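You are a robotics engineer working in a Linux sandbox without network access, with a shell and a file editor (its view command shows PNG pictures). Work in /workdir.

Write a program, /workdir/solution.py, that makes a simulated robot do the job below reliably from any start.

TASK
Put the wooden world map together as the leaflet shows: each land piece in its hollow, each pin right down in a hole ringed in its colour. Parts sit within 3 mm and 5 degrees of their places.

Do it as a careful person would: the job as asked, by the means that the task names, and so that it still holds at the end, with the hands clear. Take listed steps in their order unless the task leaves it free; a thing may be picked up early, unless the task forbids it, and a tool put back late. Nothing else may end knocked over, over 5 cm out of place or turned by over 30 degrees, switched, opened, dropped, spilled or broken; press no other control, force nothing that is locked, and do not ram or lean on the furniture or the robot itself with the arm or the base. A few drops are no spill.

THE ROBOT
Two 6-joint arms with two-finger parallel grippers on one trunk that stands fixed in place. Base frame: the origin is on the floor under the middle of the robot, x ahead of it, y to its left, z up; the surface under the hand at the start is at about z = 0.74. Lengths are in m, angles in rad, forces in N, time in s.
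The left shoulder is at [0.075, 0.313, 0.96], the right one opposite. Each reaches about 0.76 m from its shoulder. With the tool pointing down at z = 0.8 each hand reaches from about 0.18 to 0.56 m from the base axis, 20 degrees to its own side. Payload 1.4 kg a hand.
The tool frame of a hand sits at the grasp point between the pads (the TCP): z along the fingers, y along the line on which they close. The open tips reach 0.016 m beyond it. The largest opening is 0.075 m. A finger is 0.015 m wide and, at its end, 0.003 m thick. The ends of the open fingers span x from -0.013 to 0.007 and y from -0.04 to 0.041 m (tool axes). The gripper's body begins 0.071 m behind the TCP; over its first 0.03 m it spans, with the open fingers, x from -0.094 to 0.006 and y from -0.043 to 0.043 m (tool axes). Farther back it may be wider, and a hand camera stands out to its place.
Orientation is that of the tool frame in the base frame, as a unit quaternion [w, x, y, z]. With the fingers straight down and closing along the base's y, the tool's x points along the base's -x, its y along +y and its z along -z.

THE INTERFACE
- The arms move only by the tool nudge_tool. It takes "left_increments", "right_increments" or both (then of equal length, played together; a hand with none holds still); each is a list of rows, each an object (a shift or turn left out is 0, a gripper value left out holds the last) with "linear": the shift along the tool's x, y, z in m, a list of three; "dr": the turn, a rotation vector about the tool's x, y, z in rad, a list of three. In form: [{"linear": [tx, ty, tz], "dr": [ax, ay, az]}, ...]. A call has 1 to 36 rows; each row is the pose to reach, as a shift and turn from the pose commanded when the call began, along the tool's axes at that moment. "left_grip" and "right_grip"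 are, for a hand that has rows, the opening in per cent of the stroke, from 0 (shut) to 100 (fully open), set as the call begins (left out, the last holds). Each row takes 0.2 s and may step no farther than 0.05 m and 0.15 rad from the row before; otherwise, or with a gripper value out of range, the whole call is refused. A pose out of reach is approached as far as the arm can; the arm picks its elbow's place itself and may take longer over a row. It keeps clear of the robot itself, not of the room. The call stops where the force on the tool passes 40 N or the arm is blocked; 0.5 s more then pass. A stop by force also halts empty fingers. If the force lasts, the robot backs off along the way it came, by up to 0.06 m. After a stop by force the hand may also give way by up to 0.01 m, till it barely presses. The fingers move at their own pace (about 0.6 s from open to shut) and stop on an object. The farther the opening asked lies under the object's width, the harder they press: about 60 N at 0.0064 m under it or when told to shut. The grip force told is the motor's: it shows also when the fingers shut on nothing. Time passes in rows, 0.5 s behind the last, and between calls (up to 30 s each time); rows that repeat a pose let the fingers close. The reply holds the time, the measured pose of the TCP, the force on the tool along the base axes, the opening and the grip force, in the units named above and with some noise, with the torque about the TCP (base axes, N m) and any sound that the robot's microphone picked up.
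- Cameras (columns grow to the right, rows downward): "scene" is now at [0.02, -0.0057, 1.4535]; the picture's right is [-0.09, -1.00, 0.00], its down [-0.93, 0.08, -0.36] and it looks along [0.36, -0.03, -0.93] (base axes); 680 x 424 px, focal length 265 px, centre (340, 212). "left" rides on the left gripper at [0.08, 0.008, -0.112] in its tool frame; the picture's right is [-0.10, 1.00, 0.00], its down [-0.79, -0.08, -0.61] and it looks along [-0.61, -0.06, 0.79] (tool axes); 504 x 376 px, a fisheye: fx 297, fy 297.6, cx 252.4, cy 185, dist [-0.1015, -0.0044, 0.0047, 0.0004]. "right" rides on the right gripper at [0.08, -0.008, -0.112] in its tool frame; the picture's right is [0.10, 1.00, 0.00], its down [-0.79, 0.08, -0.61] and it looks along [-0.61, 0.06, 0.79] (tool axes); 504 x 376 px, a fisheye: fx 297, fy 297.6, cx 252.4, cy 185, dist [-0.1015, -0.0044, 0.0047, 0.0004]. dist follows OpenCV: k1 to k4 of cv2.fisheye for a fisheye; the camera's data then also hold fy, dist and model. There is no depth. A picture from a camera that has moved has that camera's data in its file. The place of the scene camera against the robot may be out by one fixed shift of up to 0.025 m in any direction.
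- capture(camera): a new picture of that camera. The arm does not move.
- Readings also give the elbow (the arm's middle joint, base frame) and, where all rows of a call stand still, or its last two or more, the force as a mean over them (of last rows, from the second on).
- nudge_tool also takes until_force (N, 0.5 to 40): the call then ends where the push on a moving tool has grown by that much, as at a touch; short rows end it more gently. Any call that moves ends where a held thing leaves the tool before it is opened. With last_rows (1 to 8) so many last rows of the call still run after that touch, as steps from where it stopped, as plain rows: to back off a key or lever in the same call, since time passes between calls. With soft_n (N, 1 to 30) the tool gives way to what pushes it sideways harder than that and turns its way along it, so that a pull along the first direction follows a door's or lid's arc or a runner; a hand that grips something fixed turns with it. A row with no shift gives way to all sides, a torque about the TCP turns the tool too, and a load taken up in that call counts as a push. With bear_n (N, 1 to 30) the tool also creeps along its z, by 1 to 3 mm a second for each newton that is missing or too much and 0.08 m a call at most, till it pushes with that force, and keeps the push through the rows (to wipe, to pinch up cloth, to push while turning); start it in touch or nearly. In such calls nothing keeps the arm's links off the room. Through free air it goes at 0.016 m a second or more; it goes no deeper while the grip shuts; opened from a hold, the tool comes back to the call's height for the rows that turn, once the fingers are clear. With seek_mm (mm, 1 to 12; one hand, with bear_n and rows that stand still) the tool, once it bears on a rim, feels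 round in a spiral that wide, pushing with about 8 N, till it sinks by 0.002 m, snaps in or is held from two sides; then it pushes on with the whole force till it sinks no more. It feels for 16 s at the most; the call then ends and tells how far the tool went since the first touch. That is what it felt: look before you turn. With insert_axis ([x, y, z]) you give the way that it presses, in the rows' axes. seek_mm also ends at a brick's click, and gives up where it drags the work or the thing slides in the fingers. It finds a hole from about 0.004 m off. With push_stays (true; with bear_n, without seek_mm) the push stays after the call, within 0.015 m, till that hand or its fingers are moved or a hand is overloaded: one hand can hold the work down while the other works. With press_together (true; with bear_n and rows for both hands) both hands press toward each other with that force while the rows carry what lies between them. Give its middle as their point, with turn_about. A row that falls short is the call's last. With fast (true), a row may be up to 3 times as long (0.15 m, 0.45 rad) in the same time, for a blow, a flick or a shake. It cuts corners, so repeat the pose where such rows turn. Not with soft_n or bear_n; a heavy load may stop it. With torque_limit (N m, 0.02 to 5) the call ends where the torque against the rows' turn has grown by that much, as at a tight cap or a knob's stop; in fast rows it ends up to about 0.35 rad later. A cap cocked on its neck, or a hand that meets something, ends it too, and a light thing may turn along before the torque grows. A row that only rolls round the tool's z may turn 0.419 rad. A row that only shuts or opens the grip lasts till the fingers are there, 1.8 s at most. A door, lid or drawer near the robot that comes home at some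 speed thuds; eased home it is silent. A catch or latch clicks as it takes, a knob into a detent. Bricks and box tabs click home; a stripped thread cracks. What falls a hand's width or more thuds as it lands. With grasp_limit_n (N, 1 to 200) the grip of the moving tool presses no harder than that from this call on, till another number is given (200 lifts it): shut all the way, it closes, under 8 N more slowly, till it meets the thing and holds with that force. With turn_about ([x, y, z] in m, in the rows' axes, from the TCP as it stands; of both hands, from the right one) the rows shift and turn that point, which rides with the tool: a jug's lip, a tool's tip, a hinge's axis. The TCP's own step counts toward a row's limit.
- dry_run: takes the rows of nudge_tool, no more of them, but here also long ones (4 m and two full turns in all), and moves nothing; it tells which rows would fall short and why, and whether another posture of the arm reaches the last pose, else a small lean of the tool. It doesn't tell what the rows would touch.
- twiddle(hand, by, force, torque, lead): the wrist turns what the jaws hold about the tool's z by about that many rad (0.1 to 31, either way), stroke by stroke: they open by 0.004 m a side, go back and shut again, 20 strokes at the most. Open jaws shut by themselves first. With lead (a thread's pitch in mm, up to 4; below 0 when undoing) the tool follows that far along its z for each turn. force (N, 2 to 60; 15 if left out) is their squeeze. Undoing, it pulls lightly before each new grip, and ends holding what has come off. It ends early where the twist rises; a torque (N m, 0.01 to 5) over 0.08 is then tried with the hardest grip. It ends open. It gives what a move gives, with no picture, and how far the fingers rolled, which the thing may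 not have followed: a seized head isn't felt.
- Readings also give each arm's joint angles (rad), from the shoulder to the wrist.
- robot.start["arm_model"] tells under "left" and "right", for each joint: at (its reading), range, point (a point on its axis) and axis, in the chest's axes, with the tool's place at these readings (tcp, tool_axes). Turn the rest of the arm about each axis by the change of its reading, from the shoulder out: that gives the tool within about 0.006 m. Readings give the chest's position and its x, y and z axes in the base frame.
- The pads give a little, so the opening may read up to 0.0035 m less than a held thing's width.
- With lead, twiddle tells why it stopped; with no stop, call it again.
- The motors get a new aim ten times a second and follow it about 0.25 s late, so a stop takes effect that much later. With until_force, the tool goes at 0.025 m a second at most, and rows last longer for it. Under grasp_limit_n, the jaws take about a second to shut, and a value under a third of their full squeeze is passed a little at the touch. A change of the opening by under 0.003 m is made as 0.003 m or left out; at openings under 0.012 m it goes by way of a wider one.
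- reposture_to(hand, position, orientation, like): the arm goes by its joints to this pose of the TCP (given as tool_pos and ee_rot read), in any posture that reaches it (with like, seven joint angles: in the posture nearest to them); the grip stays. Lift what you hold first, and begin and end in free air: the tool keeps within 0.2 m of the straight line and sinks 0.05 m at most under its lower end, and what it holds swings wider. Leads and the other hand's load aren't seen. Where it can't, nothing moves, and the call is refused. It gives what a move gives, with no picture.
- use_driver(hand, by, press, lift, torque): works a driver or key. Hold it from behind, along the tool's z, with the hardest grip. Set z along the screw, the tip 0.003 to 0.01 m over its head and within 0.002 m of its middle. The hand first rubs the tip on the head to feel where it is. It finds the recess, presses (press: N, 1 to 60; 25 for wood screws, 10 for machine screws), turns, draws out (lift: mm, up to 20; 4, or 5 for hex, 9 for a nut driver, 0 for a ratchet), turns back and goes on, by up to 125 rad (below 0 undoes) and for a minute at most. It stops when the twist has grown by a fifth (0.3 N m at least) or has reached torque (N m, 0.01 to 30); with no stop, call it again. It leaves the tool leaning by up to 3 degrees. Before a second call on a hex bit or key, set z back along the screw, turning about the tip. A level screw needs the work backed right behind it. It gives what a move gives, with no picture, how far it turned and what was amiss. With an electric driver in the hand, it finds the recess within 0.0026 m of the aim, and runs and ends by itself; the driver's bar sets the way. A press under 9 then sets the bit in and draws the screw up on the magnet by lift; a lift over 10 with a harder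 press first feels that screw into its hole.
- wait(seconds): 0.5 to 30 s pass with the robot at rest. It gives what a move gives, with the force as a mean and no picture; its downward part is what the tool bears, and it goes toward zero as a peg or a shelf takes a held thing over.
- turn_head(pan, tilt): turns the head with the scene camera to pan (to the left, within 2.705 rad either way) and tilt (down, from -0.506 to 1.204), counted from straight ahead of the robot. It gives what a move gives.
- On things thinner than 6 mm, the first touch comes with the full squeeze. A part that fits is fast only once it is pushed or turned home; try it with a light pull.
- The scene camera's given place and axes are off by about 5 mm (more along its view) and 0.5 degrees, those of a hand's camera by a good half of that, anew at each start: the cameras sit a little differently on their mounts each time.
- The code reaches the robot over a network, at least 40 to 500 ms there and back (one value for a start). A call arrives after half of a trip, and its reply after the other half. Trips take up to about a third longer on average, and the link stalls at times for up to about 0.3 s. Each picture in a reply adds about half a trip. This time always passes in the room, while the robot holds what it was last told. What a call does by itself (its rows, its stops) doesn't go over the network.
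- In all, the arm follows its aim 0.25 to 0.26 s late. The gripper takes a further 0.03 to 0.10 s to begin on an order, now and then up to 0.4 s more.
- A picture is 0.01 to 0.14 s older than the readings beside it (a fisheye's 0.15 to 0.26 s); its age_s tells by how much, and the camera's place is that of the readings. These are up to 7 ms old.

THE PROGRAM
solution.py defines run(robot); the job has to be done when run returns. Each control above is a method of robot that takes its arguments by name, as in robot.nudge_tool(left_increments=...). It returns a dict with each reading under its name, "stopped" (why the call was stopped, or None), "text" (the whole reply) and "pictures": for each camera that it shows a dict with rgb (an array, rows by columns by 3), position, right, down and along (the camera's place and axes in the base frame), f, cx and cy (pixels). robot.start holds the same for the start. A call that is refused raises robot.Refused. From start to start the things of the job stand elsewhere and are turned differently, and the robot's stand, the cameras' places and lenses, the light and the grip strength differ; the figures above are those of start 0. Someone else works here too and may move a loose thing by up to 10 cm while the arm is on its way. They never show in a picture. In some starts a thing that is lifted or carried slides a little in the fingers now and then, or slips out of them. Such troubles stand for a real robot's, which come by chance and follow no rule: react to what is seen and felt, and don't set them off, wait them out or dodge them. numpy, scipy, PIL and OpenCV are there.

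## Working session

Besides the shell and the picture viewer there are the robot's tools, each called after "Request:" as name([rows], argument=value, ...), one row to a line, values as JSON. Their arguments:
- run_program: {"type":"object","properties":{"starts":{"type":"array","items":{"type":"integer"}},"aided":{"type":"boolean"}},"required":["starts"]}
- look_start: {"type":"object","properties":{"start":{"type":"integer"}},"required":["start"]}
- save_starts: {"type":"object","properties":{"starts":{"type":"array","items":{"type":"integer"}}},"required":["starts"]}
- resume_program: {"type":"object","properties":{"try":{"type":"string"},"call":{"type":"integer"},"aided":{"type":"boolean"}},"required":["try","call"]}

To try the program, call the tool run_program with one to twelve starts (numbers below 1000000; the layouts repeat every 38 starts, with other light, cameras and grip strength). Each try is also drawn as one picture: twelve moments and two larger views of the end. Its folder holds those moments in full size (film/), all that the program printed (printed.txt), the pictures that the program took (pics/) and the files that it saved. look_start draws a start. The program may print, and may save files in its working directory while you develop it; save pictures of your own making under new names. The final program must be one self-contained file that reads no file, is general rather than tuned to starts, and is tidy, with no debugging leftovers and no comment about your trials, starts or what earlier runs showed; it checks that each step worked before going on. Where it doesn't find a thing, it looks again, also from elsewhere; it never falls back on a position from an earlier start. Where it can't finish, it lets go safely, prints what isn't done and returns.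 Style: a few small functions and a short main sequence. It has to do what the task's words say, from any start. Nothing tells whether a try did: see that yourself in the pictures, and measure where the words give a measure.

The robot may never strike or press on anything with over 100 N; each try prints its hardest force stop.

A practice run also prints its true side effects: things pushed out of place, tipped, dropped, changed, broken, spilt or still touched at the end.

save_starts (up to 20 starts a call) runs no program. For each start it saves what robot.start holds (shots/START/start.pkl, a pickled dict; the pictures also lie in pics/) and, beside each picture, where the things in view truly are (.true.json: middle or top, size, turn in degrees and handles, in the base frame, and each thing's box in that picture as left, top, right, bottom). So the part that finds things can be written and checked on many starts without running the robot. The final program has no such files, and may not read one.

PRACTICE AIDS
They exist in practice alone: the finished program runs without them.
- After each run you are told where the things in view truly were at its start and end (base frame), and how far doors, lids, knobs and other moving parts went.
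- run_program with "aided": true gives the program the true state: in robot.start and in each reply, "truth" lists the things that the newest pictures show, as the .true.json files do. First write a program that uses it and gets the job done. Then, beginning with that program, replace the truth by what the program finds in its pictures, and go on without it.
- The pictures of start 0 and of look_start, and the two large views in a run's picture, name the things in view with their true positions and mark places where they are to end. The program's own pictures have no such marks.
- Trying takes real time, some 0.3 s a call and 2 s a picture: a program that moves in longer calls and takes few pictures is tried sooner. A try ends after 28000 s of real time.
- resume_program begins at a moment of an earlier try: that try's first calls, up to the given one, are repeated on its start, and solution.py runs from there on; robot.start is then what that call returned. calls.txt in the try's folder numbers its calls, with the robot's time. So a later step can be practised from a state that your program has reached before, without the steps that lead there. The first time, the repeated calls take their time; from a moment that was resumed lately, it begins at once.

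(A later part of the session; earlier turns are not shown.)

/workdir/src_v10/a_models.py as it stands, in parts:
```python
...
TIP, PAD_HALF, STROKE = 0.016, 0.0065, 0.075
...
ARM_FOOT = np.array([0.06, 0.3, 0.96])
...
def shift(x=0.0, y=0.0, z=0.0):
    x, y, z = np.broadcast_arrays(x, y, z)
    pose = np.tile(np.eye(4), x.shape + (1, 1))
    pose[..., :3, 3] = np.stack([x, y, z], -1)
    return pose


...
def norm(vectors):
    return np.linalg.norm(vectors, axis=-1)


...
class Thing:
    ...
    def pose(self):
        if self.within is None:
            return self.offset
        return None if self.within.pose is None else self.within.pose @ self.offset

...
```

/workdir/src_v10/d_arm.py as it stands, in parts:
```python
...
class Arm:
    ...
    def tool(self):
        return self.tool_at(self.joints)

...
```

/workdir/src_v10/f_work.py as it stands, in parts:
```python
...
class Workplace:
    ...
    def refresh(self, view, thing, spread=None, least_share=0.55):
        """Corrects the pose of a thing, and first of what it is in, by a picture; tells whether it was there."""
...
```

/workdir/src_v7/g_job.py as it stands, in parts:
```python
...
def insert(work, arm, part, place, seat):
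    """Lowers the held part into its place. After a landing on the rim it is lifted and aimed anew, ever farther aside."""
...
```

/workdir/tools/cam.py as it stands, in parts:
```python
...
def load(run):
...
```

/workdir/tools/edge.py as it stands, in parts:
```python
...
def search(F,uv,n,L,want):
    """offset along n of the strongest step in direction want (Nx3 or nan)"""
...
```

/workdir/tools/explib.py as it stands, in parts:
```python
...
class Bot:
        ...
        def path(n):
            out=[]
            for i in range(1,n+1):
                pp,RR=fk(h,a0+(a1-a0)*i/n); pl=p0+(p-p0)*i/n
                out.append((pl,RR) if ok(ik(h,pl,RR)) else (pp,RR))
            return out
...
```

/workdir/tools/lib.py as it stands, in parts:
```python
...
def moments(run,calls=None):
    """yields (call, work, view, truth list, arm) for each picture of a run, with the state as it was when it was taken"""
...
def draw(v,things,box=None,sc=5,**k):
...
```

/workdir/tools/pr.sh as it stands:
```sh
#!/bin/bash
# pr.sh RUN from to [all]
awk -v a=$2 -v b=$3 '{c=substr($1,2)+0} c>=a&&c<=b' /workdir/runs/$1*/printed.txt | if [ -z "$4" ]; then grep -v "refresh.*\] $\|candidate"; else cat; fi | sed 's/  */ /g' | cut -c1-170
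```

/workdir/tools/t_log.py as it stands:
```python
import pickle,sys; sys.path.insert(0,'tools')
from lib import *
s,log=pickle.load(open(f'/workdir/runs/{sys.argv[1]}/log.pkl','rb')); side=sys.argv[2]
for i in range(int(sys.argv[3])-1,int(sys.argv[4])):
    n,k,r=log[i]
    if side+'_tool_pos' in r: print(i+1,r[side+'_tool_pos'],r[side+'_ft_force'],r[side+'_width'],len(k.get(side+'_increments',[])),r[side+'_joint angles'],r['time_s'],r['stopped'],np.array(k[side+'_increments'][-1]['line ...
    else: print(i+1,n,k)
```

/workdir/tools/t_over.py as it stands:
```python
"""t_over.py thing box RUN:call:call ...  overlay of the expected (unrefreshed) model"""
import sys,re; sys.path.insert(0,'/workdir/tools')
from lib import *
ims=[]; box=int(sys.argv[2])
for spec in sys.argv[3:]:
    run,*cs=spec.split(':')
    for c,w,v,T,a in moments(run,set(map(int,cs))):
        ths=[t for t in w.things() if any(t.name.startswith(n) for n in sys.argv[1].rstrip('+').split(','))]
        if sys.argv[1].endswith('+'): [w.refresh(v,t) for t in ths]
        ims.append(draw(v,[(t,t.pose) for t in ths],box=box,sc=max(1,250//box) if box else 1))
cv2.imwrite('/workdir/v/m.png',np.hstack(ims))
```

```bash
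cd /workdir && cat src/e_plan.py
```

```text
# ---------------------------------------------------------------- planning

MAP_CELL, MAP_CORNER, MAP_SHAPE = 0.002, np.array([-0.4, -1.1]), (750, 1100)
HOVER = 0.055
LEANS = (0.0, 0.15, 0.3, 0.45, 0.6, 0.75, 0.87, -0.2, -0.4)
SIDE_LOOK = (0.45, 0.6, 0.75)
EASY_ROOM = np.array([0.25, 0.25, 0.45, 0.25, 0.25, 0.25])


def hand_cloud(opening, spare=0.012):
    """Points on the hand in the tool frame and others a little beside its bulk, each with the gap to keep under it."""
    outline = np.array([[0.007, -0.08], [0.007, TIP], [-PAD_HALF, TIP - 0.001], [-0.094, -0.077]])
    plate = np.vstack([along(outline, 0.007, 0, False)[0], outline])
    thickness = np.interp(-plate[:, 1], [-TIP, 0.011, 0.035, 0.06], [0.003, 0.0075, 0.0175, 0.021])
    parts = [np.column_stack([plate[:, 0], side * (opening / 2 + out * thickness), plate[:, 1]])
             for side in (1, -1) for out in (0, 1)]
    parts.append(np.mgrid[-0.102:0.011:0.028, -0.045:0.046:0.03, -0.1:-0.07:0.028].reshape(3, -1).T)
    parts.append(np.mgrid[0.068:0.1:0.015, -0.022:0.023:0.022, -0.13:-0.097:0.016].reshape(3, -1).T)
    parts += [at_height(0.04 * circle(8)[0] - [0.044, 0], z) for z in (-0.13, -0.18, -0.24)]
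    points = np.vstack(parts)
    flanks = points[(points[:, 2] < -0.035) & (abs(points[:, 1]) > opening / 2 + 0.005)]
    points = np.vstack([points, flanks + spare * np.sign(flanks) * [0, 1, 0]])
    return points, 0.035 * np.maximum(norm(points[:, ::2] - [0, TIP]) - 0.01, 0)


def height_map(things):
    heights = np.full(MAP_SHAPE, TABLE, np.float32)
    for thing in things:
        points = apply(thing.pose, thing.cloud)
        np.maximum.at(heights, map_cells(points), points[:, 2])
    return cv2.dilate(heights, np.ones((3, 3)))


def map_cells(points):
    cells = np.clip(((points[..., :2] - MAP_CORNER) / MAP_CELL + 0.5).astype(int), 0, np.array(MAP_SHAPE) - 1)
    return cells[..., 0], cells[..., 1]


def gaps_under(heights, tools, cloud):
    """How far each point of a cloud is above what is under it. The robot's base plate overhangs the table."""
    points = apply(tools, cloud[0])
    x, y, z = points[..., 0], abs(points[..., 1]), points[..., 2]
    at_plate = (x < BASE_PLATE[2, 0]) & (y < BASE_PLATE[2, 1]) & (z > PLATE_UNDERSIDE)
    at_foot = (x - ARM_FOOT[0]) ** 2 + (y - ARM_FOOT[1]) ** 2 < 0.08 ** 2
    robot = np.where(at_foot, ARM_FOOT[2] + 0.06, at_plate * (PLATE_TOP + 0.04))
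    return z - cloud[1] - np.maximum(heights[map_cells(points)], robot)


def clearance(heights, tools, cloud):
    return gaps_under(heights, tools, cloud).min(-1)


def slant(tools):
    return np.arccos(np.clip(-tools[..., 2, 2], -1, 1))


def posture_cost(arm, tools, spare=0.04):
    """Small for easy postures, infinite for those that leave a joint less than the given angle to spare."""
    joints = arm.joints_for(tools)
    room = np.minimum(joints - JOINT_LOW, JOINT_HIGH - joints)
    cost = slant(tools) + abs(joints) @ [0, 0, 0, 0, 0.2, 0.1] + 2 * np.maximum(EASY_ROOM - room, 0).sum(-1)
    return np.where(room.min(-1) > spare, cost, np.inf)


def hold_from_above(point, lean, bite):
    """The tool's pose with its pads centred on a point of a part's top and reaching down past it by the bite."""
    attitude = pointing_down(0, lean)
    pad = filled(np.array([[PAD_HALF, TIP], [-PAD_HALF, TIP], [-0.025, -0.004], [PAD_HALF, -0.004]]), 0.001)
    pad = apply(attitude, np.insert(pad, 1, 0, axis=1))
    top = pad[:, 2].min() + bite
    return shift(*(point - [*pad[pad[:, 2] < top, :2].mean(0), top])) @ attitude


def pinches(outline):
    """For each direction, where the outline has two facing sides to take it by: place, direction, width and cost."""
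    border, middle = along(outline, 0.0005, 0)[0], filled(outline).mean(0)
    for direction in np.radians(np.arange(0, 360, 6)):
        axes = turn('z', direction)[:2, :2]
        x, y = ((border - middle) @ axes).T
        found = []
        for offset in np.arange(-0.016, 0.0161, 0.002):
            strips = [y[abs(x - offset - s) < 0.003] for s in (-0.0055, 0, 0.0055)]
            if all(len(strip) for strip in strips):
                high, low = np.array([[strip.max(), strip.min()] for strip in strips]).T
                slopes = np.array([high[2] - high[0], low[2] - low[0]]) / 0.011
                cost = abs(slopes).max() + 0.5 * abs(slopes[0] - slopes[1]) + 15 * abs(offset)
                cost += 50 * (np.ptp(high) + np.ptp(low))
                found.append((cost, high.max() - low.min(), offset, (high.max() + low.min()) / 2))
        cost, width, *place = min([entry for entry in found if entry[1] < 0.062], default=(np.inf, 0))
        if cost < 1.4:
            yield middle + axes @ place, direction, width, cost


def ways_to_hold_pin():
    """From above, from the side at various angles to its axis, and end to end while it lies."""
    top, lying = np.array([0, 0, HEAD_LENGTH]), shift(z=(HEAD_LENGTH - SHAFT_LENGTH) / 2) @ turn('y', np.pi / 2)
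    yield from ((hold_from_above(top, lean, 0.011), 2 * HEAD_RADIUS, 0.0) for lean in LEANS if lean < 0.7)
    for angle in np.radians(np.outer((1, -1), (40, 45, 50, 60, 75, 90, 105, 120, 130))).ravel():
        bite = (0.0046 - PAD_HALF * abs(np.cos(angle))) / abs(np.sin(angle))
        yield shift(z=0.0085) @ pointing_down(0, angle) @ shift(z=bite - TIP), 2 * HEAD_RADIUS, 0.2
    for way, aside, lean in itertools.product((1, -1), (0.003, 0, -0.003, -0.005, -0.007, -0.009), LEANS):
        hold = turn('z', way * np.pi / 2) @ hold_from_above(np.array([aside, 0, HEAD_RADIUS]), lean, 0.0106)
        yield lying @ hold, HEAD_LENGTH + SHAFT_LENGTH, 2 + 100 * abs(aside)


def ways_to_hold_piece(piece):
    """By its knob if it has one, else by two of its sides."""
    if piece.knob is None:
        top, bite, pinched = piece.thick, 0.007, pinches(piece.outline)
    else:
        top, bite = piece.thick + KNOB_HEIGHT, 0.013
        pinched = [(piece.knob, direction, 2 * KNOB_RADIUS, 0.0) for direction in np.radians(np.arange(0, 360, 10))]
    holds = [hold_from_above(np.array([0, 0, top]), lean, bite) for lean in LEANS]
    for (place, direction, width, cost), hold in itertools.product(pinched, holds):
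        yield shift(*place) @ turn('z', direction) @ hold, width, cost


def ways_to_press():
    """With a corner of the shut fingertips on a pin's head; best leaning back, to push away from the base."""
    top = np.array([0, 0, HEAD_LENGTH])
    return [(hold_from_above(top, lean, 0.0006), 0.0, 0.15 * (lean > 0)) for lean in LEANS if lean]


def columns(holds):
    """The tool's poses in the part's frame, the widths between the pads, and what speaks against each."""
    return [np.array(column) for column in zip(*holds)]


def alike_poses(part, pose):
    """The poses that are as good as the given one: a pin may be turned about its axis."""
    if not isinstance(part, Pin):
        return pose[None]
    if pose[2, 2] > 0.7:
        return pose @ turn('z', np.radians(np.arange(0, 360, 10)))
    return pose @ turn('z', np.arctan2(pose[2, 1], pose[2, 0]) + np.array([0, np.pi]))


def open_width(width):
    return np.minimum(width + 0.013, STROKE)


def grasp_costs(arm, heights, part, pose, holds, leeway=0.0):
    """For each hold, the cheapest tool pose at a place that is in reach and clear, and its cost."""
    tools = alike_poses(part, pose) @ holds[0][:, None]
    costs = np.maximum(*(posture_cost(arm, shift(z=z) @ tools, 0.04 - 14 * leeway) for z in (0, HOVER)))
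    openings = np.ceil(open_width(holds[1]) / 0.002) * 0.002
    for opening, (spare, penalty) in itertools.product(np.unique(openings), ((0, np.inf), (0.012, 0.6))):
        chosen = np.isfinite(costs) & (openings == opening)[:, None]
        costs[chosen] += np.where(clearance(heights, tools[chosen], hand_cloud(opening, spare)) > -leeway, 0, penalty)
    best = np.arange(len(costs)), costs.argmin(1)
    return tools[best], costs[best]


def first_leg(arms, heights, part, holds, goal, stops=list, leeway=0.0):
    """Plans the part's way to its goal, if need be by way of stops where it is put down and taken anew.

    Gives the arm, the tool's pose for the grasp, the width held and the place to go to. The hold chosen counts as a
    little worse from then on, so that a second try differs from the first.
    """
    widths, own = (np.tile(column, len(arms)) for column in holds[1:])

    def costs_at(pose):
        return map(np.concatenate, zip(*(grasp_costs(arm, heights, part, pose, holds, leeway) for arm in arms)))

    (tools, start), (last_tools, end) = costs_at(part.pose), costs_at(goal.pose)
    places, costs, onward = [goal], (end + 15 * np.maximum(slant(last_tools) - 0.65, 0))[None], np.zeros(1)
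    if (start + own + costs).min() > 1.8 and np.isfinite(start).any():
        places += stops()
        costs = np.array([costs[0], *(list(costs_at(place.pose))[1] for place in places[1:])])
        onward = np.append(0, np.full(len(costs) - 1, np.inf))
        for _ in range(4):
            onward[1:] = 1.2 + (costs[1:] + own + (costs + onward[:, None]).min(0)).min(1)
    total = start + own + costs + onward[:, None]
    if np.isfinite(total).any():
        stop, k = np.unravel_index(total.argmin(), total.shape)
        holds[2][k % len(holds[2])] += 0.5
        note('plan', part.name, arms[k * len(arms) // len(own)].name, 'to', places[stop].name, places[stop].pose[:2, 3], 'cost %.2f' % total.min(), 'hold', k % len(holds[0]), 'lean %.2f' % slant(tools[k]), 'leeway', leeway)
        return arms[k * len(arms) // len(own)], tools[k], widths[k], places[stop]
    if leeway:
        raise Setback('no way to take the %s to its place' % part.name)
    return first_leg(arms, heights, part, holds, goal, stops, 0.002)


def way_out(arm, heights, height, cloud):
    """How far a load has to be drawn aside before it can rise by that height: out from under the base plate."""
    for reach in np.arange(0, 0.12, 0.01):
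        asides = reach * circle(16)[0]
        ways = shift(*np.moveaxis(np.linspace(0, 1.2, 13)[:, None, None] * asides, -1, 0), LOW_LIFT) @ arm.tool
        ways = np.concatenate([ways, shift(z=height - LOW_LIFT) @ ways[8:]])
        gaps = np.where(np.isfinite(posture_cost(arm, ways, 0)), clearance(heights, ways, cloud), -1).min(0)
        if gaps.max() > 0:
            return asides[gaps.argmax()]
    return np.zeros(2)


def free_path(arm, heights, goal, cloud, margin):
    """Joint poses that lead to the goal, raised and drawn in only as far as obstacles ask for it."""
    ends = np.array([arm.tool_at(arm.aim), goal])
    avoidable = gaps_under(heights, ends, cloud).min(0) > -0.02
    cloud = [column[avoidable] for column in cloud]
    inward = arm.base[:2, 3] - ends[:, :2, 3]
    inward /= norm(inward)[:, None]
    wanted = min(margin, *clearance(heights, ends, cloud)) - 0.002
    best = -np.inf, None
    for rise, draw in sorted(itertools.product((0, 0.015, 0.03, 0.06, 0.1, 0.16), (0, 0.05, 0.1, 0.16, -0.06)),
                             key=lambda way: way[0] + 1.5 * abs(way[1])):
        lift = np.maximum(ends[:, 2, 3].min() + rise - ends[:, 2, 3], 0)
        corners = np.clip(arm.joints_for(shift(*(draw * inward).T, lift) @ ends), JOINT_LOW, JOINT_HIGH)
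        corners = [arm.aim, *corners, arm.joints_for(goal)]
        path = np.vstack([arm.between(a, b, 0.008) for a, b in zip(corners, corners[1:])])
        gap = clearance(heights, arm.tool_at(path), cloud).min()
        if gap > best[0]:
            best = gap, corners[1:]
        if gap > wanted:
            break
    return best[1] if best[0] > min(wanted, 0) else None


def viewpoints(arm, heights, targets, distances, swings, leans, margin):
    """Tool poses from which the hand's camera sees a target just ahead of the fingers, the easiest first."""
    poses = []
    for target, distance, swing, lean in itertools.product(targets, distances, swings, leans):
        attitude = pointing_down(np.arctan2(*(target[1::-1] - arm.base[1::-1, 3])) + swing, lean)
        poses.append(shift(*target) @ attitude @ shift(*(distance * np.array([0.37, 0, -0.93]) - arm.mount[:3, 3])))
    poses = np.array(poses)
    costs = posture_cost(arm, poses)
    costs[clearance(heights, poses, hand_cloud(STROKE)) < margin] = np.inf
    return poses[np.argsort(costs)[:np.isfinite(costs).sum()]]
```

```bash
cd /workdir && cat > tools/t_true.py <<'EOF'
"""t_true.py RUN name from to : true places of a thing by call"""
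import pickle,sys
s,log=pickle.load(open(f'/workdir/runs/{sys.argv[1]}/log.pkl','rb')); last=None
for i in range(int(sys.argv[3])-1,min(int(sys.argv[4]),len(log))):
    T=[(t['centre'],t.get('foot_top_z'),t.get('yaw'),t.get('tilt',t.get('tipped'))) for t in log[i][2].get('truth') or [] if t['name'].startswith(sys.argv[2]) and (len(sys.argv)<6 or t['centre'][0]>float(sys.argv[5]))]
    if T and T!=last: print(i+1,T); last=T
EOF
python tools/t_true.py 035_start528 yellow 1 599 0.6; python tools/t_over.py "yellow" 60 035_start528:498:501 >/dev/null; grep -a -n "capture" runs/035_start528/calls.txt | sed -n '158,166p' | cut -c1-100;  python tools/t_log.py 035_start528 left 494 505 | cut -c1-200
```

```text
9 [([0.691, 0.172, 0.746], [0.74, 0.752], -89.0, 90)]
530 [([0.707, 0.162, 0.746], [0.739, 0.753], 97.0, 90)]
550 [([0.774, 0.15, 0.746], [0.739, 0.753], -75.0, 90)]
491:491 1130.7 s capture
493:493 1139.9 s capture
495:495 1144.8 s capture
499:499 1152.1 s capture
511:511 1181.2 s capture
515:515 1196.2 s capture
517:517 1199.4 s capture
519:519 1203.5 s capture
521:521 1208.3 s capture
494 [0.6778, 0.1688, 0.8243] [0.1, 0.3, -0.2] 0.0248 10 [0.234, 1.035, 0.0, 1.068, 0.232, 1.714, 0.188] 1144.7 None [-103.03    8.91   54.34] []
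495 capture {'camera': 'left'}
496 [0.6705, 0.1701, 0.7656] [-0.1, -0.1, 0.2] 0.0248 10 [0.236, 1.108, 0.0, 1.176, 0.051, 1.714, 0.188] 1147.5 None [50.08  2.28 34.84] []
497 [0.6703, 0.17, 0.7659] [-0.5, 0.7, -0.7] 0.0248 2 [0.236, 1.108, 0.0, 1.175, 0.052, 1.714, 0.188] 1148.6 None [-5.74 -0.34 -2.86] []
498 [0.6685, 0.1701, 0.8159] [0.1, 0.0, -0.5] 0.0248 14 [0.236, 1.011, 0.0, 1.15, 0.185, 1.714, 0.188] 1152.0 None [-39.91  -2.15 -38.28] []
499 capture {'camera': 'left'}
500 [0.6644, 0.1705, 0.7897] [0.0, -0.8, -0.4] 0.0248 5 [0.237, 1.035, 0.0, 1.22, 0.082, 1.717, 0.188] 1153.9 None [29.83  2.84 20.45] []
501 [0.6645, 0.1709, 0.7715] [-0.8, -0.3, 0.6] 0.0248 3 [0.237, 1.072, 0.0, 1.223, 0.04, 1.717, 0.188] 1155.1 None [12.93  0.57 12.53] []
502 [0.6636, 0.1709, 0.7682] [-1.7, 0.2, 0.9] 0.0248 2 [0.237, 1.079, 0.0, 1.222, 0.042, 1.717, 0.188] 1156.1 None [2.22 0.58 2.11] []
503 [0.6656, 0.1715, 0.7671] [-0.8, -0.4, 0.3] 0.0248 2 [0.236, 1.089, 0.0, 1.203, 0.054, 1.717, 0.188] 1157.2 None [0.1  0.5  0.98] []
504 [0.6651, 0.1715, 0.7672] [-1.5, 0.4, -0.2] 0.0 4 [0.236, 1.089, 0.0, 1.199, 0.061, 1.717, 0.188] 1158.8 None [ 0. -0.  0.] []
505 [0.6657, 0.1711, 0.7676] [0.9, 1.0, 0.5] 0.0252 4 [0.236, 1.089, 0.0, 1.199, 0.058, 1.717, 0.188] 1160.5 None [ 0. -0.  0.] []Traceback (most recent call last):
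  File "/workdir/tools/t_over.py", line 11, in <module>
    cv2.imwrite('/workdir/v/m.png',np.hstack(ims))
                                   ~~~~~~~~~^^^^^
    return _nx.concatenate(arrs, 1, dtype=dtype, casting=casting)
           ~~~~~~~~~~~~~~~^^^^^^^^^^^^^^^^^^^^^^^^^^^^^^^^^^^^^^^
ValueError: need at least one array to concatenate
```

```bash
cd /workdir && cat src/d_arm.py
```

```text
# ---------------------------------------------------------------- the arms

JOINT_LOW = np.array([-2.4, -1.2, 0.36, -1.5, -1.5, -2.03])
JOINT_HIGH = np.array([2.4, 2.0, 3.0, 1.51, 1.5, 2.03])
STIFFNESS, LONGEST_LEAD, LOW_LIFT = np.array([80, 80, 80, 10, 10, 10]), 0.21, 0.02
UPPER_ARM, FOREARM, ELBOW_SET = 0.264, np.hypot(0.245, 0.06), np.arctan2(0.06, 0.245)
HAND = FLIP @ shift(0.044, 0, 0.1663)


def forward(base, joints):
    """The tool's pose for the joints: waist, shoulder, elbow, wrist pitch, wrist side and roll."""
    waist, shoulder, elbow, pitch, side, roll = np.moveaxis(joints, -1, 0)
    return (base @ turn('z', waist) @ shift(0.02) @ turn('y', shoulder) @ shift(z=UPPER_ARM)
            @ turn('y', elbow - np.pi / 2) @ shift(0.245, 0, 0.06) @ turn('y', pitch - np.pi / 2) @ shift(z=-0.074)
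            @ turn('x', side) @ turn('z', roll) @ HAND)


def backward(base, tool):
    """The joints for a pose of the tool; beyond its reach the arm is given as stretched."""
    wrist = inv(base) @ tool @ inv(HAND)
    waist = np.arctan2(wrist[..., 1, 3], wrist[..., 0, 3])
    wrist = turn('z', -waist) @ wrist
    tilt = np.arctan2(wrist[..., 0, 2], wrist[..., 2, 2])
    out, up = wrist[..., 0, 3] - 0.02 + 0.074 * np.sin(tilt), wrist[..., 2, 3] + 0.074 * np.cos(tilt)
    stretch = (out ** 2 + up ** 2 - UPPER_ARM ** 2 - FOREARM ** 2) / (2 * UPPER_ARM * FOREARM)
    bend = np.arccos(np.clip(stretch, -1, 0.995))
    shoulder = np.arctan2(out, up) - np.arctan2(FOREARM * np.sin(bend), UPPER_ARM + FOREARM * np.cos(bend))
    return np.stack([waist, shoulder, bend + ELBOW_SET, tilt + np.pi - shoulder - bend - ELBOW_SET,
                     -np.arcsin(np.clip(wrist[..., 1, 2], -1, 1)), np.arctan2(wrist[..., 1, 0], wrist[..., 1, 1])], -1)


def within_limits(path):
    return np.clip(np.reshape(path, (-1, 6)), JOINT_LOW - 0.02, JOINT_HIGH + 0.02)


def joint_error(joints, slack):
    """How far the true joints lie from their readings: six offsets, and four that grow with the arm's weight."""
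    _, shoulder, elbow, pitch, side, _ = np.moveaxis(joints, -1, 0)
    hand = np.sin(shoulder + elbow + pitch)
    forearm = np.sin(shoulder + elbow - ELBOW_SET) + 0.4 * hand
    weight = [0 * hand, 0.8 * np.sin(shoulder) + 0.5 * forearm, forearm, hand * np.cos(side), -np.sin(side), 0 * hand]
    return slack[:6] + np.stack(weight, -1) * [0, *slack[6:10], 0]


class Arm:
    """One arm with its gripper and camera. Joints are as the motors read them; tool poses are the true ones."""

    def __init__(self, robot, name, side):
        self.robot, self.name, self.side, self.base = robot, name, side, shift(*ARM_FOOT * [1, side, 1])
        self.slack = np.zeros(10)
        self.take(robot.start)
        self.aim, self.adrift = self.joints, False
        self.mount = inv(forward(self.base, self.joints)) @ View(robot.start['pictures'][name]).pose
        self.grey = None

    def take(self, reply):
        position, orientation, like = (reply[self.name + key] for key in ('_tool_pos', '_ee_rot', '_joint angles'))
        pose = shift(*position)
        pose[:3, :3] = Rotation.from_quat(np.roll(orientation, -1)).as_matrix()
        self.readings = dict(position=position, orientation=orientation, like=like)
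        self.joints, self.opening, self.time = backward(self.base, pose), reply[self.name + '_width'], reply['time_s']

    def tool_at(self, joints):
        return forward(self.base, joints + joint_error(joints, self.slack))

    def joints_for(self, tool):
        true = backward(self.base, tool)
        return true - joint_error(true - joint_error(true, self.slack), self.slack)

    @property
    def tool(self):
        return self.tool_at(self.joints)

    pose = tool

    def rows(self, path):
        """As many of a list of joint aims as go into one call, as its rows."""
        twists = to_twist(inv(forward(self.base, self.aim)) @ forward(self.base, path[:36]))
        twists = itertools.takewhile(lambda twist: norm(twist[3:]) < 2.5, twists)
        return [dict(linear=twist[:3].tolist(), dr=twist[3:].tolist()) for twist in twists]

    def play(self, path, opening=None):
        """Runs through a list of joint aims, one to a row, as far as they are in reach."""
        grip = {} if opening is None else {self.name + '_grip': float(np.clip(100 * opening / STROKE, 0, 100))}
        path = within_limits(path)
        while len(path):
            rows = self.rows(path)
            try:
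                reply = self.robot.nudge_tool(**{self.name + '_increments': rows}, **grip)
            except self.robot.Refused as refusal:
                raise Setback('a move of the %s arm was refused: %s' % (self.name, refusal))
            self.take(reply)
            short = re.search(r'out of reach.*?row (\d+)', reply['text'])
            self.aim, path = (path[int(short[1]) - 1], []) if short else (path[len(rows) - 1], path[len(rows):])
            self.adrift |= bool(short or reply['stopped'])
            if short: note('SHORT', short[0])
            if reply['stopped']:
                self.aim = self.joints
                raise Setback('the %s arm stopped: %s' % (self.name, reply['stopped']))

    def can_play(self, path):
        reply = self.robot.dry_run(**{self.name + '_increments': self.rows(within_limits(path))})
        return 'every row is in reach' in reply['text']

    def settle(self):
        """Makes the pose that the arm has its aim, so that the robot's command and this record of it agree again."""
        self.aim, self.adrift = self.joints, False
        with contextlib.suppress(self.robot.Refused):
            self.take(self.robot.reposture_to(hand=self.name, **self.readings))

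    def between(self, start, goal, step):
        """Joint aims from start to goal that move the tool by no more than a step each."""
        poses = forward(self.base, np.linspace(start, goal, 21))
        twists = to_twist(inv(poses[:-1]) @ poses[1:])
        count = int(20 * max(norm(twists[:, :3]).max() / step, norm(twists[:, 3:]).max() / 0.13)) + 1
        return np.linspace(start, goal, count + 1)[1:]

    def go(self, goals, step, opening=None):
        path = [self.aim]
        for goal in goals:
            path += [*self.between(path[-1], goal, step), goal]
        self.play(path[1:], opening)

    def follow(self, corners, step, opening=None):
        """Goes through free air, where the arm must end near its aim; if it doesn't, it starts afresh from there."""
        self.go(corners, step, opening)
        off = norm(to_twist(inv(self.tool) @ self.tool_at(within_limits(corners)[-1])) * [1, 1, 1, 0.35, 0.35, 0.35])
        if self.adrift or off > 0.011:
            note('RESYNC %.1f' % (off * 1000), self.adrift)
            self.settle()
            self.go(corners[-2 if off > 0.04 else -1:], step, opening)

    def reach(self, tool, within):
        """Moves straight to a pose and corrects for the soft joints until the readings are near enough."""
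        goal = self.joints_for(tool)
        self.go([goal], 0.012)
        for _ in range(3):
            if norm((self.tool[:3, 3] - tool[:3, 3]) * [1, 1, 0.7]) > within:
                self.play([goal + np.clip(self.aim - goal + 0.7 * (goal - self.joints), -0.025, 0.025)] * 2)

    def rise(self, height, aside=(0, 0)):
        low = min(height / 2, LOW_LIFT)
        way = np.array([[0, 0, 0], [0, 0, 0.4 * low], [0, 0, low], [*aside, low], [*aside, height]])
        self.follow(self.joints_for(shift(*way.T) @ self.tool), 0.01)

    def touch_down(self, tool):
        """Goes down past a pose, step by step, until the hand or its load stands on something; then eases off."""
        for depth in (0.005, 0.01, 0.015):
            self.go([self.joints_for(shift(z=-depth) @ tool)], 0.007)
            if (self.tool - tool)[2, 3] + depth > 0.005:
                break
        self.play([self.joints] * 2)

    def lead(self, point, forces):
        """How far each soft joint has to be aimed beyond its place to exert each of the forces at a point."""
        nudges = self.tool_at(self.joints + 1e-4 * np.eye(6)) @ inv(self.tool)
        levers = (apply(nudges, point[None])[:, 0] - point) / 1e-4
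        beyond = np.array(forces) @ levers.T / STIFFNESS
        return beyond * LONGEST_LEAD / max(norm(beyond @ levers).max(), LONGEST_LEAD)

    def push(self, point, way, forces):
        """Moves down a short way, exerts the forces in turn as far as the arm's reach allows, and eases off again."""
        down, leads = self.joints_for(shift(z=-way) @ self.tool), self.lead(point, forces)
        steps = [0.008, 0.012] + [0.03] * len(forces)
        for share in (1, 0.85, 0.7, 0.55, 0.4):
            corners = [self.aim, down, *down + share * leads, down + leads[-1] / 6]
            path = np.vstack([self.between(*leg) for leg in zip(corners, corners[1:], steps)])
            if self.can_play(path):
                break
        with contextlib.suppress(Setback):
            self.play(path)
            note('PUSHED', share, (self.aim - self.joints) * 1000, ft(self), len(path))
            self.go([self.joints], 0.006)

    def grip(self, opening):
        self.play([self.aim] * 4, opening)

    def look(self):
        view = View(self.robot.capture(camera=self.name)['pictures'][self.name], self.tool @ self.mount)
        view.cover_hand(self.tool, self.opening)
        view.grey = self.grey
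        return view

    def find_mount(self, rgb):
        """Learns from the fingers' outlines in a picture where the camera truly sits on the hand."""
        view = View(dict(self.robot.start['pictures'][self.name], rgb=rgb), self.mount)
        fingers = finger_edges(self.opening)
        fits = [view.fit(lambda eye: fingers, shift(x, y, -0.7 * x), [0.01] * 3 + [0.004] * 3, (8, 6, 4, 3, 2))
                for x, y in itertools.product((0, -0.005, 0.005), repeat=2)]
        tool, share = max(fits, key=lambda fit: fit[1])
        note('mount', self.name, share, to_twist(tool) * 1000)
        if share > 0.7:
            self.mount = inv(tool) @ self.mount
```

```bash
cd /workdir && cat > tools/t_lie.py <<'EOF'
import sys,re; sys.path.insert(0,'/workdir/tools')
from lib import *
ims=[]; run=sys.argv[1]; col=sys.argv[2]
for c,w,v,T,a in moments(run,set(map(int,sys.argv[3:]))):
    p=[p for p in w.pins if p.colour==col and p.within is None and p.pose is not None][0]
    b=p.pose; w.refresh(v,p)
    print(c,'before',(b@shift(z=0.003))[:3,3]*1000,'after',(p.pose@shift(z=0.003))[:3,3]*1000,'axis',p.pose[:3,2],'tip',(a.tool@shift(z=TIP))[:3,3]*1000,'cam',v.pose[:3,3]*1000,[t['centre'] for t in T if t['name'].startswith(col)])
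    ims.append(draw(v,[(p,p.pose)],box=60,sc=4))
cv2.imwrite('/workdir/v/m.png',np.hstack(ims))
EOF
python tools/t_lie.py 035_start528 yellow 495 499 521 525; bash tools/pr.sh 035_start528 489 504 all | cut -c1-150
```

```text
      refresh yellow pin 1.00 [  0.02  -0.66   9.79 -20.03  -0.73   0.  ] 
495 before [687.69 161.19 745.86] after [677.92 162.08 745.86] axis [-1.    0.01  0.  ] tip [682.06 160.07 805.43] cam [539.56 175.46 832.81] [[0.459, -0.213, 0.771], [0.691, 0.172, 0.746]]
      refresh yellow pin 1.00 [ 0.02 -1.15  3.97 10.33 -0.9   0.  ] 
499 before [677.92 162.08 748.6 ] after [673.96 163.3  748.59] axis [-1.    0.02  0.  ] tip [672.7  161.6  797.24] cam [530.38 176.85 825.6 ] [[0.459, -0.213, 0.771], [0.691, 0.172, 0.746]]
      refresh yellow pin 1.00 [  0.02   2.06   6.14 -25.38  -0.58  -0.01] 
521 before [684.27 164.49 745.86] after [678.08 162.52 745.85] axis [-1.  0.  0.] tip [679.69 164.8  805.29] cam [540.12 179.41 845.28] [[0.459, -0.213, 0.771], [0.691, 0.172, 0.746]]
      refresh yellow pin 1.00 [ 0.02  0.26  0.2  20.95 -0.69  0.  ] 
525 before [678.08 162.52 747.03] after [677.88 162.33 747.01] axis [-1.    0.02  0.  ] tip [672.9  161.56 796.7 ] cam [533.71 176.64 837.8 ] [[0.459, -0.213, 0.771], [0.691, 0.172, 0.746]]
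 [491 p160 t1131] survey [('board', [0.428, -0.134]), ('leafl', [0.676, -0.144]), ('pin h', [0.589, 0.179]), ('Green', [0.514, -0.079]), ('South', [0.
 [493 p161 t1140] candidate pin holder level 0.740 score 0.66 share 0.96 gap -3.4 [596.39 181.55 736.74]
 [493 p161 t1140] candidate pin holder level 0.740 score 0.63 share 0.96 gap -3.4 [596.4 181.54 736.73]
 [493 p161 t1140] pins [None, 'blue', None, 'green', 'red', 'red', None, None]
 [493 p161 t1140] candidate yellow pin level 0.740 score 0.65 share 1.00 gap -1.8 [672.69 161.64 744.11]
 [493 p161 t1140] candidate yellow pin level 0.740 score 0.64 share 1.00 gap -1.6 [690.49 161.15 744.26]
 [493 p161 t1140] candidate yellow pin level 0.740 score 0.55 share 1.00 gap -0.8 [671.45 161.98 745.06]
 [493 p161 t1140] candidate yellow pin level 0.740 score 0.54 share 1.00 gap -1.6 [672.46 161.58 744.3 ]
 [493 p161 t1140] candidate yellow pin level 0.740 score 0.54 share 1.00 gap -2.0 [691.01 161.07 743.87]
 [493 p161 t1140] candidate yellow pin level 0.740 score 0.50 share 1.00 gap -2.3 [691.43 160.87 743.56]
 [493 p161 t1140] candidate yellow pin level 0.761 score 0.60 share 1.00 gap 9.5 [675.83 164.2 755.39]
 [493 p161 t1140] candidate yellow pin level 0.761 score 0.60 share 1.00 gap 9.9 [675.38 164.37 755.74]
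 [493 p161 t1140] candidate yellow pin level 0.761 score 0.59 share 1.00 gap 10.2 [656.96 165.06 756.11]
 [493 p161 t1140] candidate yellow pin level 0.761 score 0.55 share 1.00 gap 10.3 [656.81 165.13 756.22]
 [493 p161 t1140] candidate yellow pin level 0.761 score 0.52 share 1.00 gap 8.9 [658.61 164.66 754.85]
 [493 p161 t1140] candidate yellow pin level 0.761 score 0.37 share 1.00 gap 5.1 [681.67 162.84 750.97]
 [493 p161 t1140] streaks [ 6.69 20.88]
 [493 p161 t1140] plan yellow pin left to hole in pin holder [0.59 0.24] cost 4.24 hold 17 lean 0.78 leeway 0.0
 [495 p162 t1145] refresh yellow pin 1.00 [ 0.02 -0.66 9.79 -20.03 -0.73 0. ] 
 [497 p162 t1149] felt 2.7
 [499 p163 t1152] refresh yellow pin 1.00 [ 0.02 -1.15 3.97 10.33 -0.9 0. ] 
 [500 p163 t1154] at [-3.24 -1.1 -3.2 2.51 -9.32 0.08] [ 0. -0.8 -0.4]
 [503 p163 t1157] at [-0.72 -0.06 0.77 0.86 -0.41 0.82] [-0.8 -0.4 0.3]
 [504 p163 t1159] width 12.0 0.0
```

View /workdir/v/m.png

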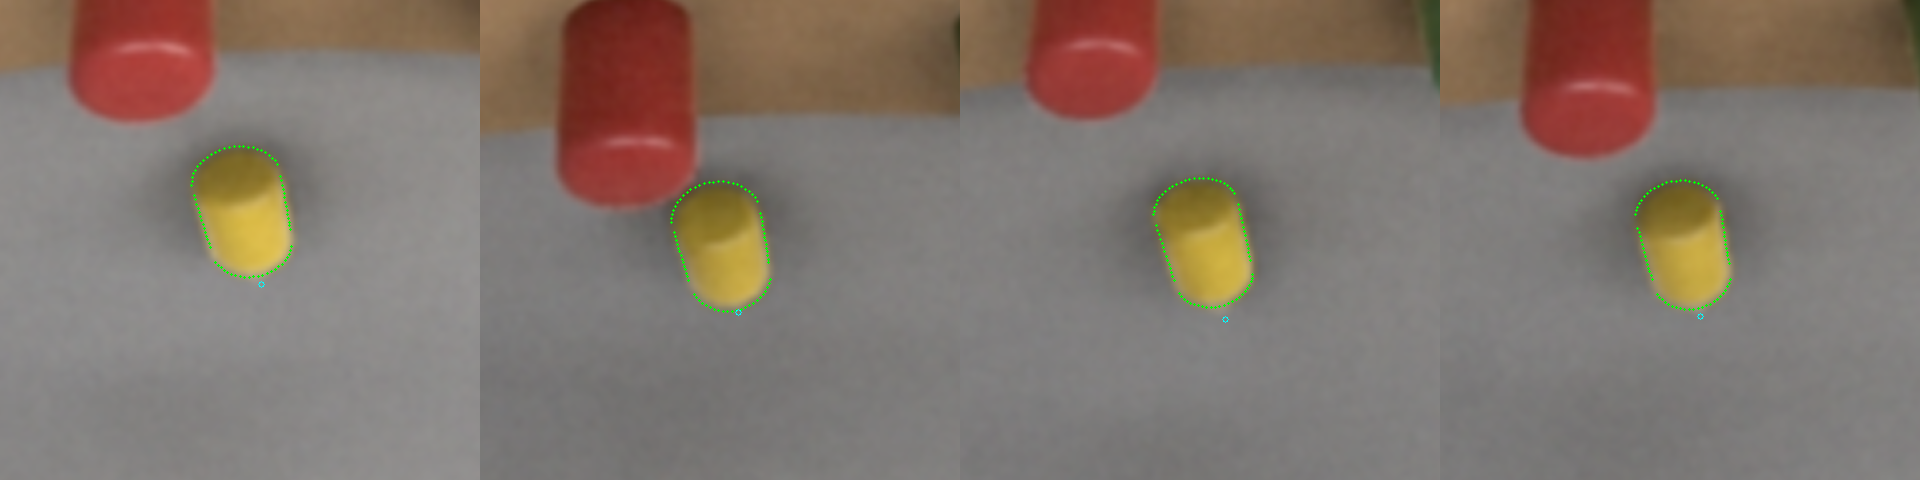

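```bash
cd /workdir && cat > tools/t_felt.py <<'EOF'
import sys,re; sys.path.insert(0,'/workdir/tools')
from lib import *
for run in sorted(sum([glob.glob('/workdir/runs/%s*'%p) for p in sys.argv[1:]],[])):
    try: s,log=pickle.load(open(run+'/log.pkl','rb'))
    except Exception: continue
    txt=open(run+'/printed.txt',errors='ignore').read()
    for m in re.finditer(r'\[(\d+) p\d+ t\d+\] felt (\S+)',txt):
        c=int(m[1]); i=c-1
        while log[i][0]!='capture': i-=1
        side=log[i][1]['camera']; j=i-1
        while side+'_tool_pos' not in log[j][2]: j-=1
        z=log[j][2][side+'_tool_pos'][2]; out=[]
        for k in range(i+1,c-1):
            r=log[k][2]
            if side+'_increments' not in log[k][1]: continue
            R=Rotation.from_quat(np.roll(r[side+'_ee_rot'],-1)).as_matrix(); d=(R@log[k][1][side+'_increments'][-1]['linear'])[2]
            out.append('%.1f/%.1f F%.1f'%((z-r[side+'_tool_pos'][2])*1000,-d*1000,r[side+'_ft_force'][2])); z=r[side+'_tool_pos'][2]
        w=re.search(r'width (\S+) (\S+)',txt[m.end():]); gap=re.findall(r'pin level 0.740 score \S+ share \S+ gap (\S+)',txt[:m.start()])
        print(run[-12:],c,'r %.2f'%norm(abs(np.array(r[side+'_tool_pos'][:2]))-ARM_FOOT[:2]),'lean %.2f'%np.arccos(-R[2,2]),'felt',m[2],' | '.join(out),'w',w and w[2])
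EOF
python tools/t_felt.py 031 032 035
```

```text
031_start350 446 r 0.29 lean 0.68 felt 3.2 53.8/59.5 F5.4 w 10.9
031_start362 392 r 0.36 lean 0.81 felt 0.5 58.8/60.4 F1.1 | 0.2/5.0 F3.6 w 11.1
031_start362 408 r 0.42 lean 0.82 felt 0.0 56.9/60.3 F1.9 | 1.4/5.0 F2.3 w 11.1
031_start362 475 r 0.36 lean 0.04 felt 1.6 57.9/60.2 F0.8 w 11.1
031_start362 497 r 0.20 lean 0.69 felt 5.7 56.6/60.2 F4.6 w 9.9
031_start369 522 r 0.52 lean 0.06 felt -2.0 55.3/59.9 F0.5 | 3.1/5.0 F0.6 w 10.6
031_start369 548 r 0.28 lean 0.81 felt 2.3 56.7/60.1 F4.4 w 10.4
031_start369 588 r 0.56 lean 0.34 felt -3.6 55.4/59.9 F-0.2 | 4.5/5.0 F0.3 | 0.1/5.0 F2.4 w 17.2
031_start369 612 r 0.27 lean 0.70 felt 0.3 56.3/59.7 F1.1 | 0.3/5.0 F4.9 w 10.8
032_start404 472 r 0.39 lean 0.68 felt 2.7 54.2/60.1 F2.6 w 10.1
032_start406 551 r 0.35 lean 0.02 felt -1.7 58.1/59.5 F-0.3 | 0.6/5.0 F3.1 w 11.0
032_start406 572 r 0.22 lean 0.72 felt 1.8 53.7/59.3 F2.4 w 10.4
035_start495 525 r 0.47 lean 0.86 felt -0.1 56.6/60.0 F0.7 | 0.4/5.0 F1.7 w 10.6
035_start502 505 r 0.29 lean 0.67 felt 3.1 54.4/59.5 F4.3 w 10.6
035_start514 377 r 0.36 lean 0.81 felt 0.6 54.2/60.4 F3.5 | 0.2/5.0 F7.5 w 10.5
035_start514 453 r 0.36 lean 0.04 felt -0.1 55.4/60.3 F1.7 | 0.4/5.0 F3.6 w 10.5
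035_start514 475 r 0.38 lean 0.82 felt 0.7 57.1/60.7 F5.3 | 0.5/5.0 F11.0 w 10.5
035_start514 557 r 0.52 lean 0.04 felt -0.9 57.6/60.1 F0.5 | 1.6/5.0 F1.8 w 10.5
035_start514 578 r 0.23 lean 0.68 felt 3.7 54.3/60.0 F4.7 w 10.5
035_start521 427 r 0.56 lean 0.49 felt -4.2 55.7/60.0 F0.5 | 3.1/5.0 F2.3 | 0.4/5.0 F1.7 w 28.7
035_start521 448 r 0.33 lean 0.72 felt 0.5 54.8/59.5 F2.8 | 0.5/5.0 F8.2 w 10.2
035_start521 515 r 0.52 lean 0.05 felt -1.8 58.2/59.9 F0.4 | 1.7/5.0 F2.1 w 10.6
035_start521 540 r 0.27 lean 0.70 felt 0.1 55.5/59.6 F2.8 | 0.2/5.0 F5.3 w 10.6
035_start528 394 r 0.36 lean 0.02 felt 0.3 55.1/59.9 F3.1 | 0.3/5.0 F5.0 w 10.5
035_start528 417 r 0.29 lean 0.86 felt 5.5 56.3/59.8 F1.6 w 10.5
035_start528 497 r 0.62 lean 0.82 felt 2.7 58.7/60.4 F0.2 w 0.0
035_start528 523 r 0.63 lean 0.73 felt 1.2 59.7/60.2 F0.8 w 0.0
035_start528 544 r 0.64 lean 0.81 felt -0.0 58.7/60.2 F-0.5 w 0.0
```

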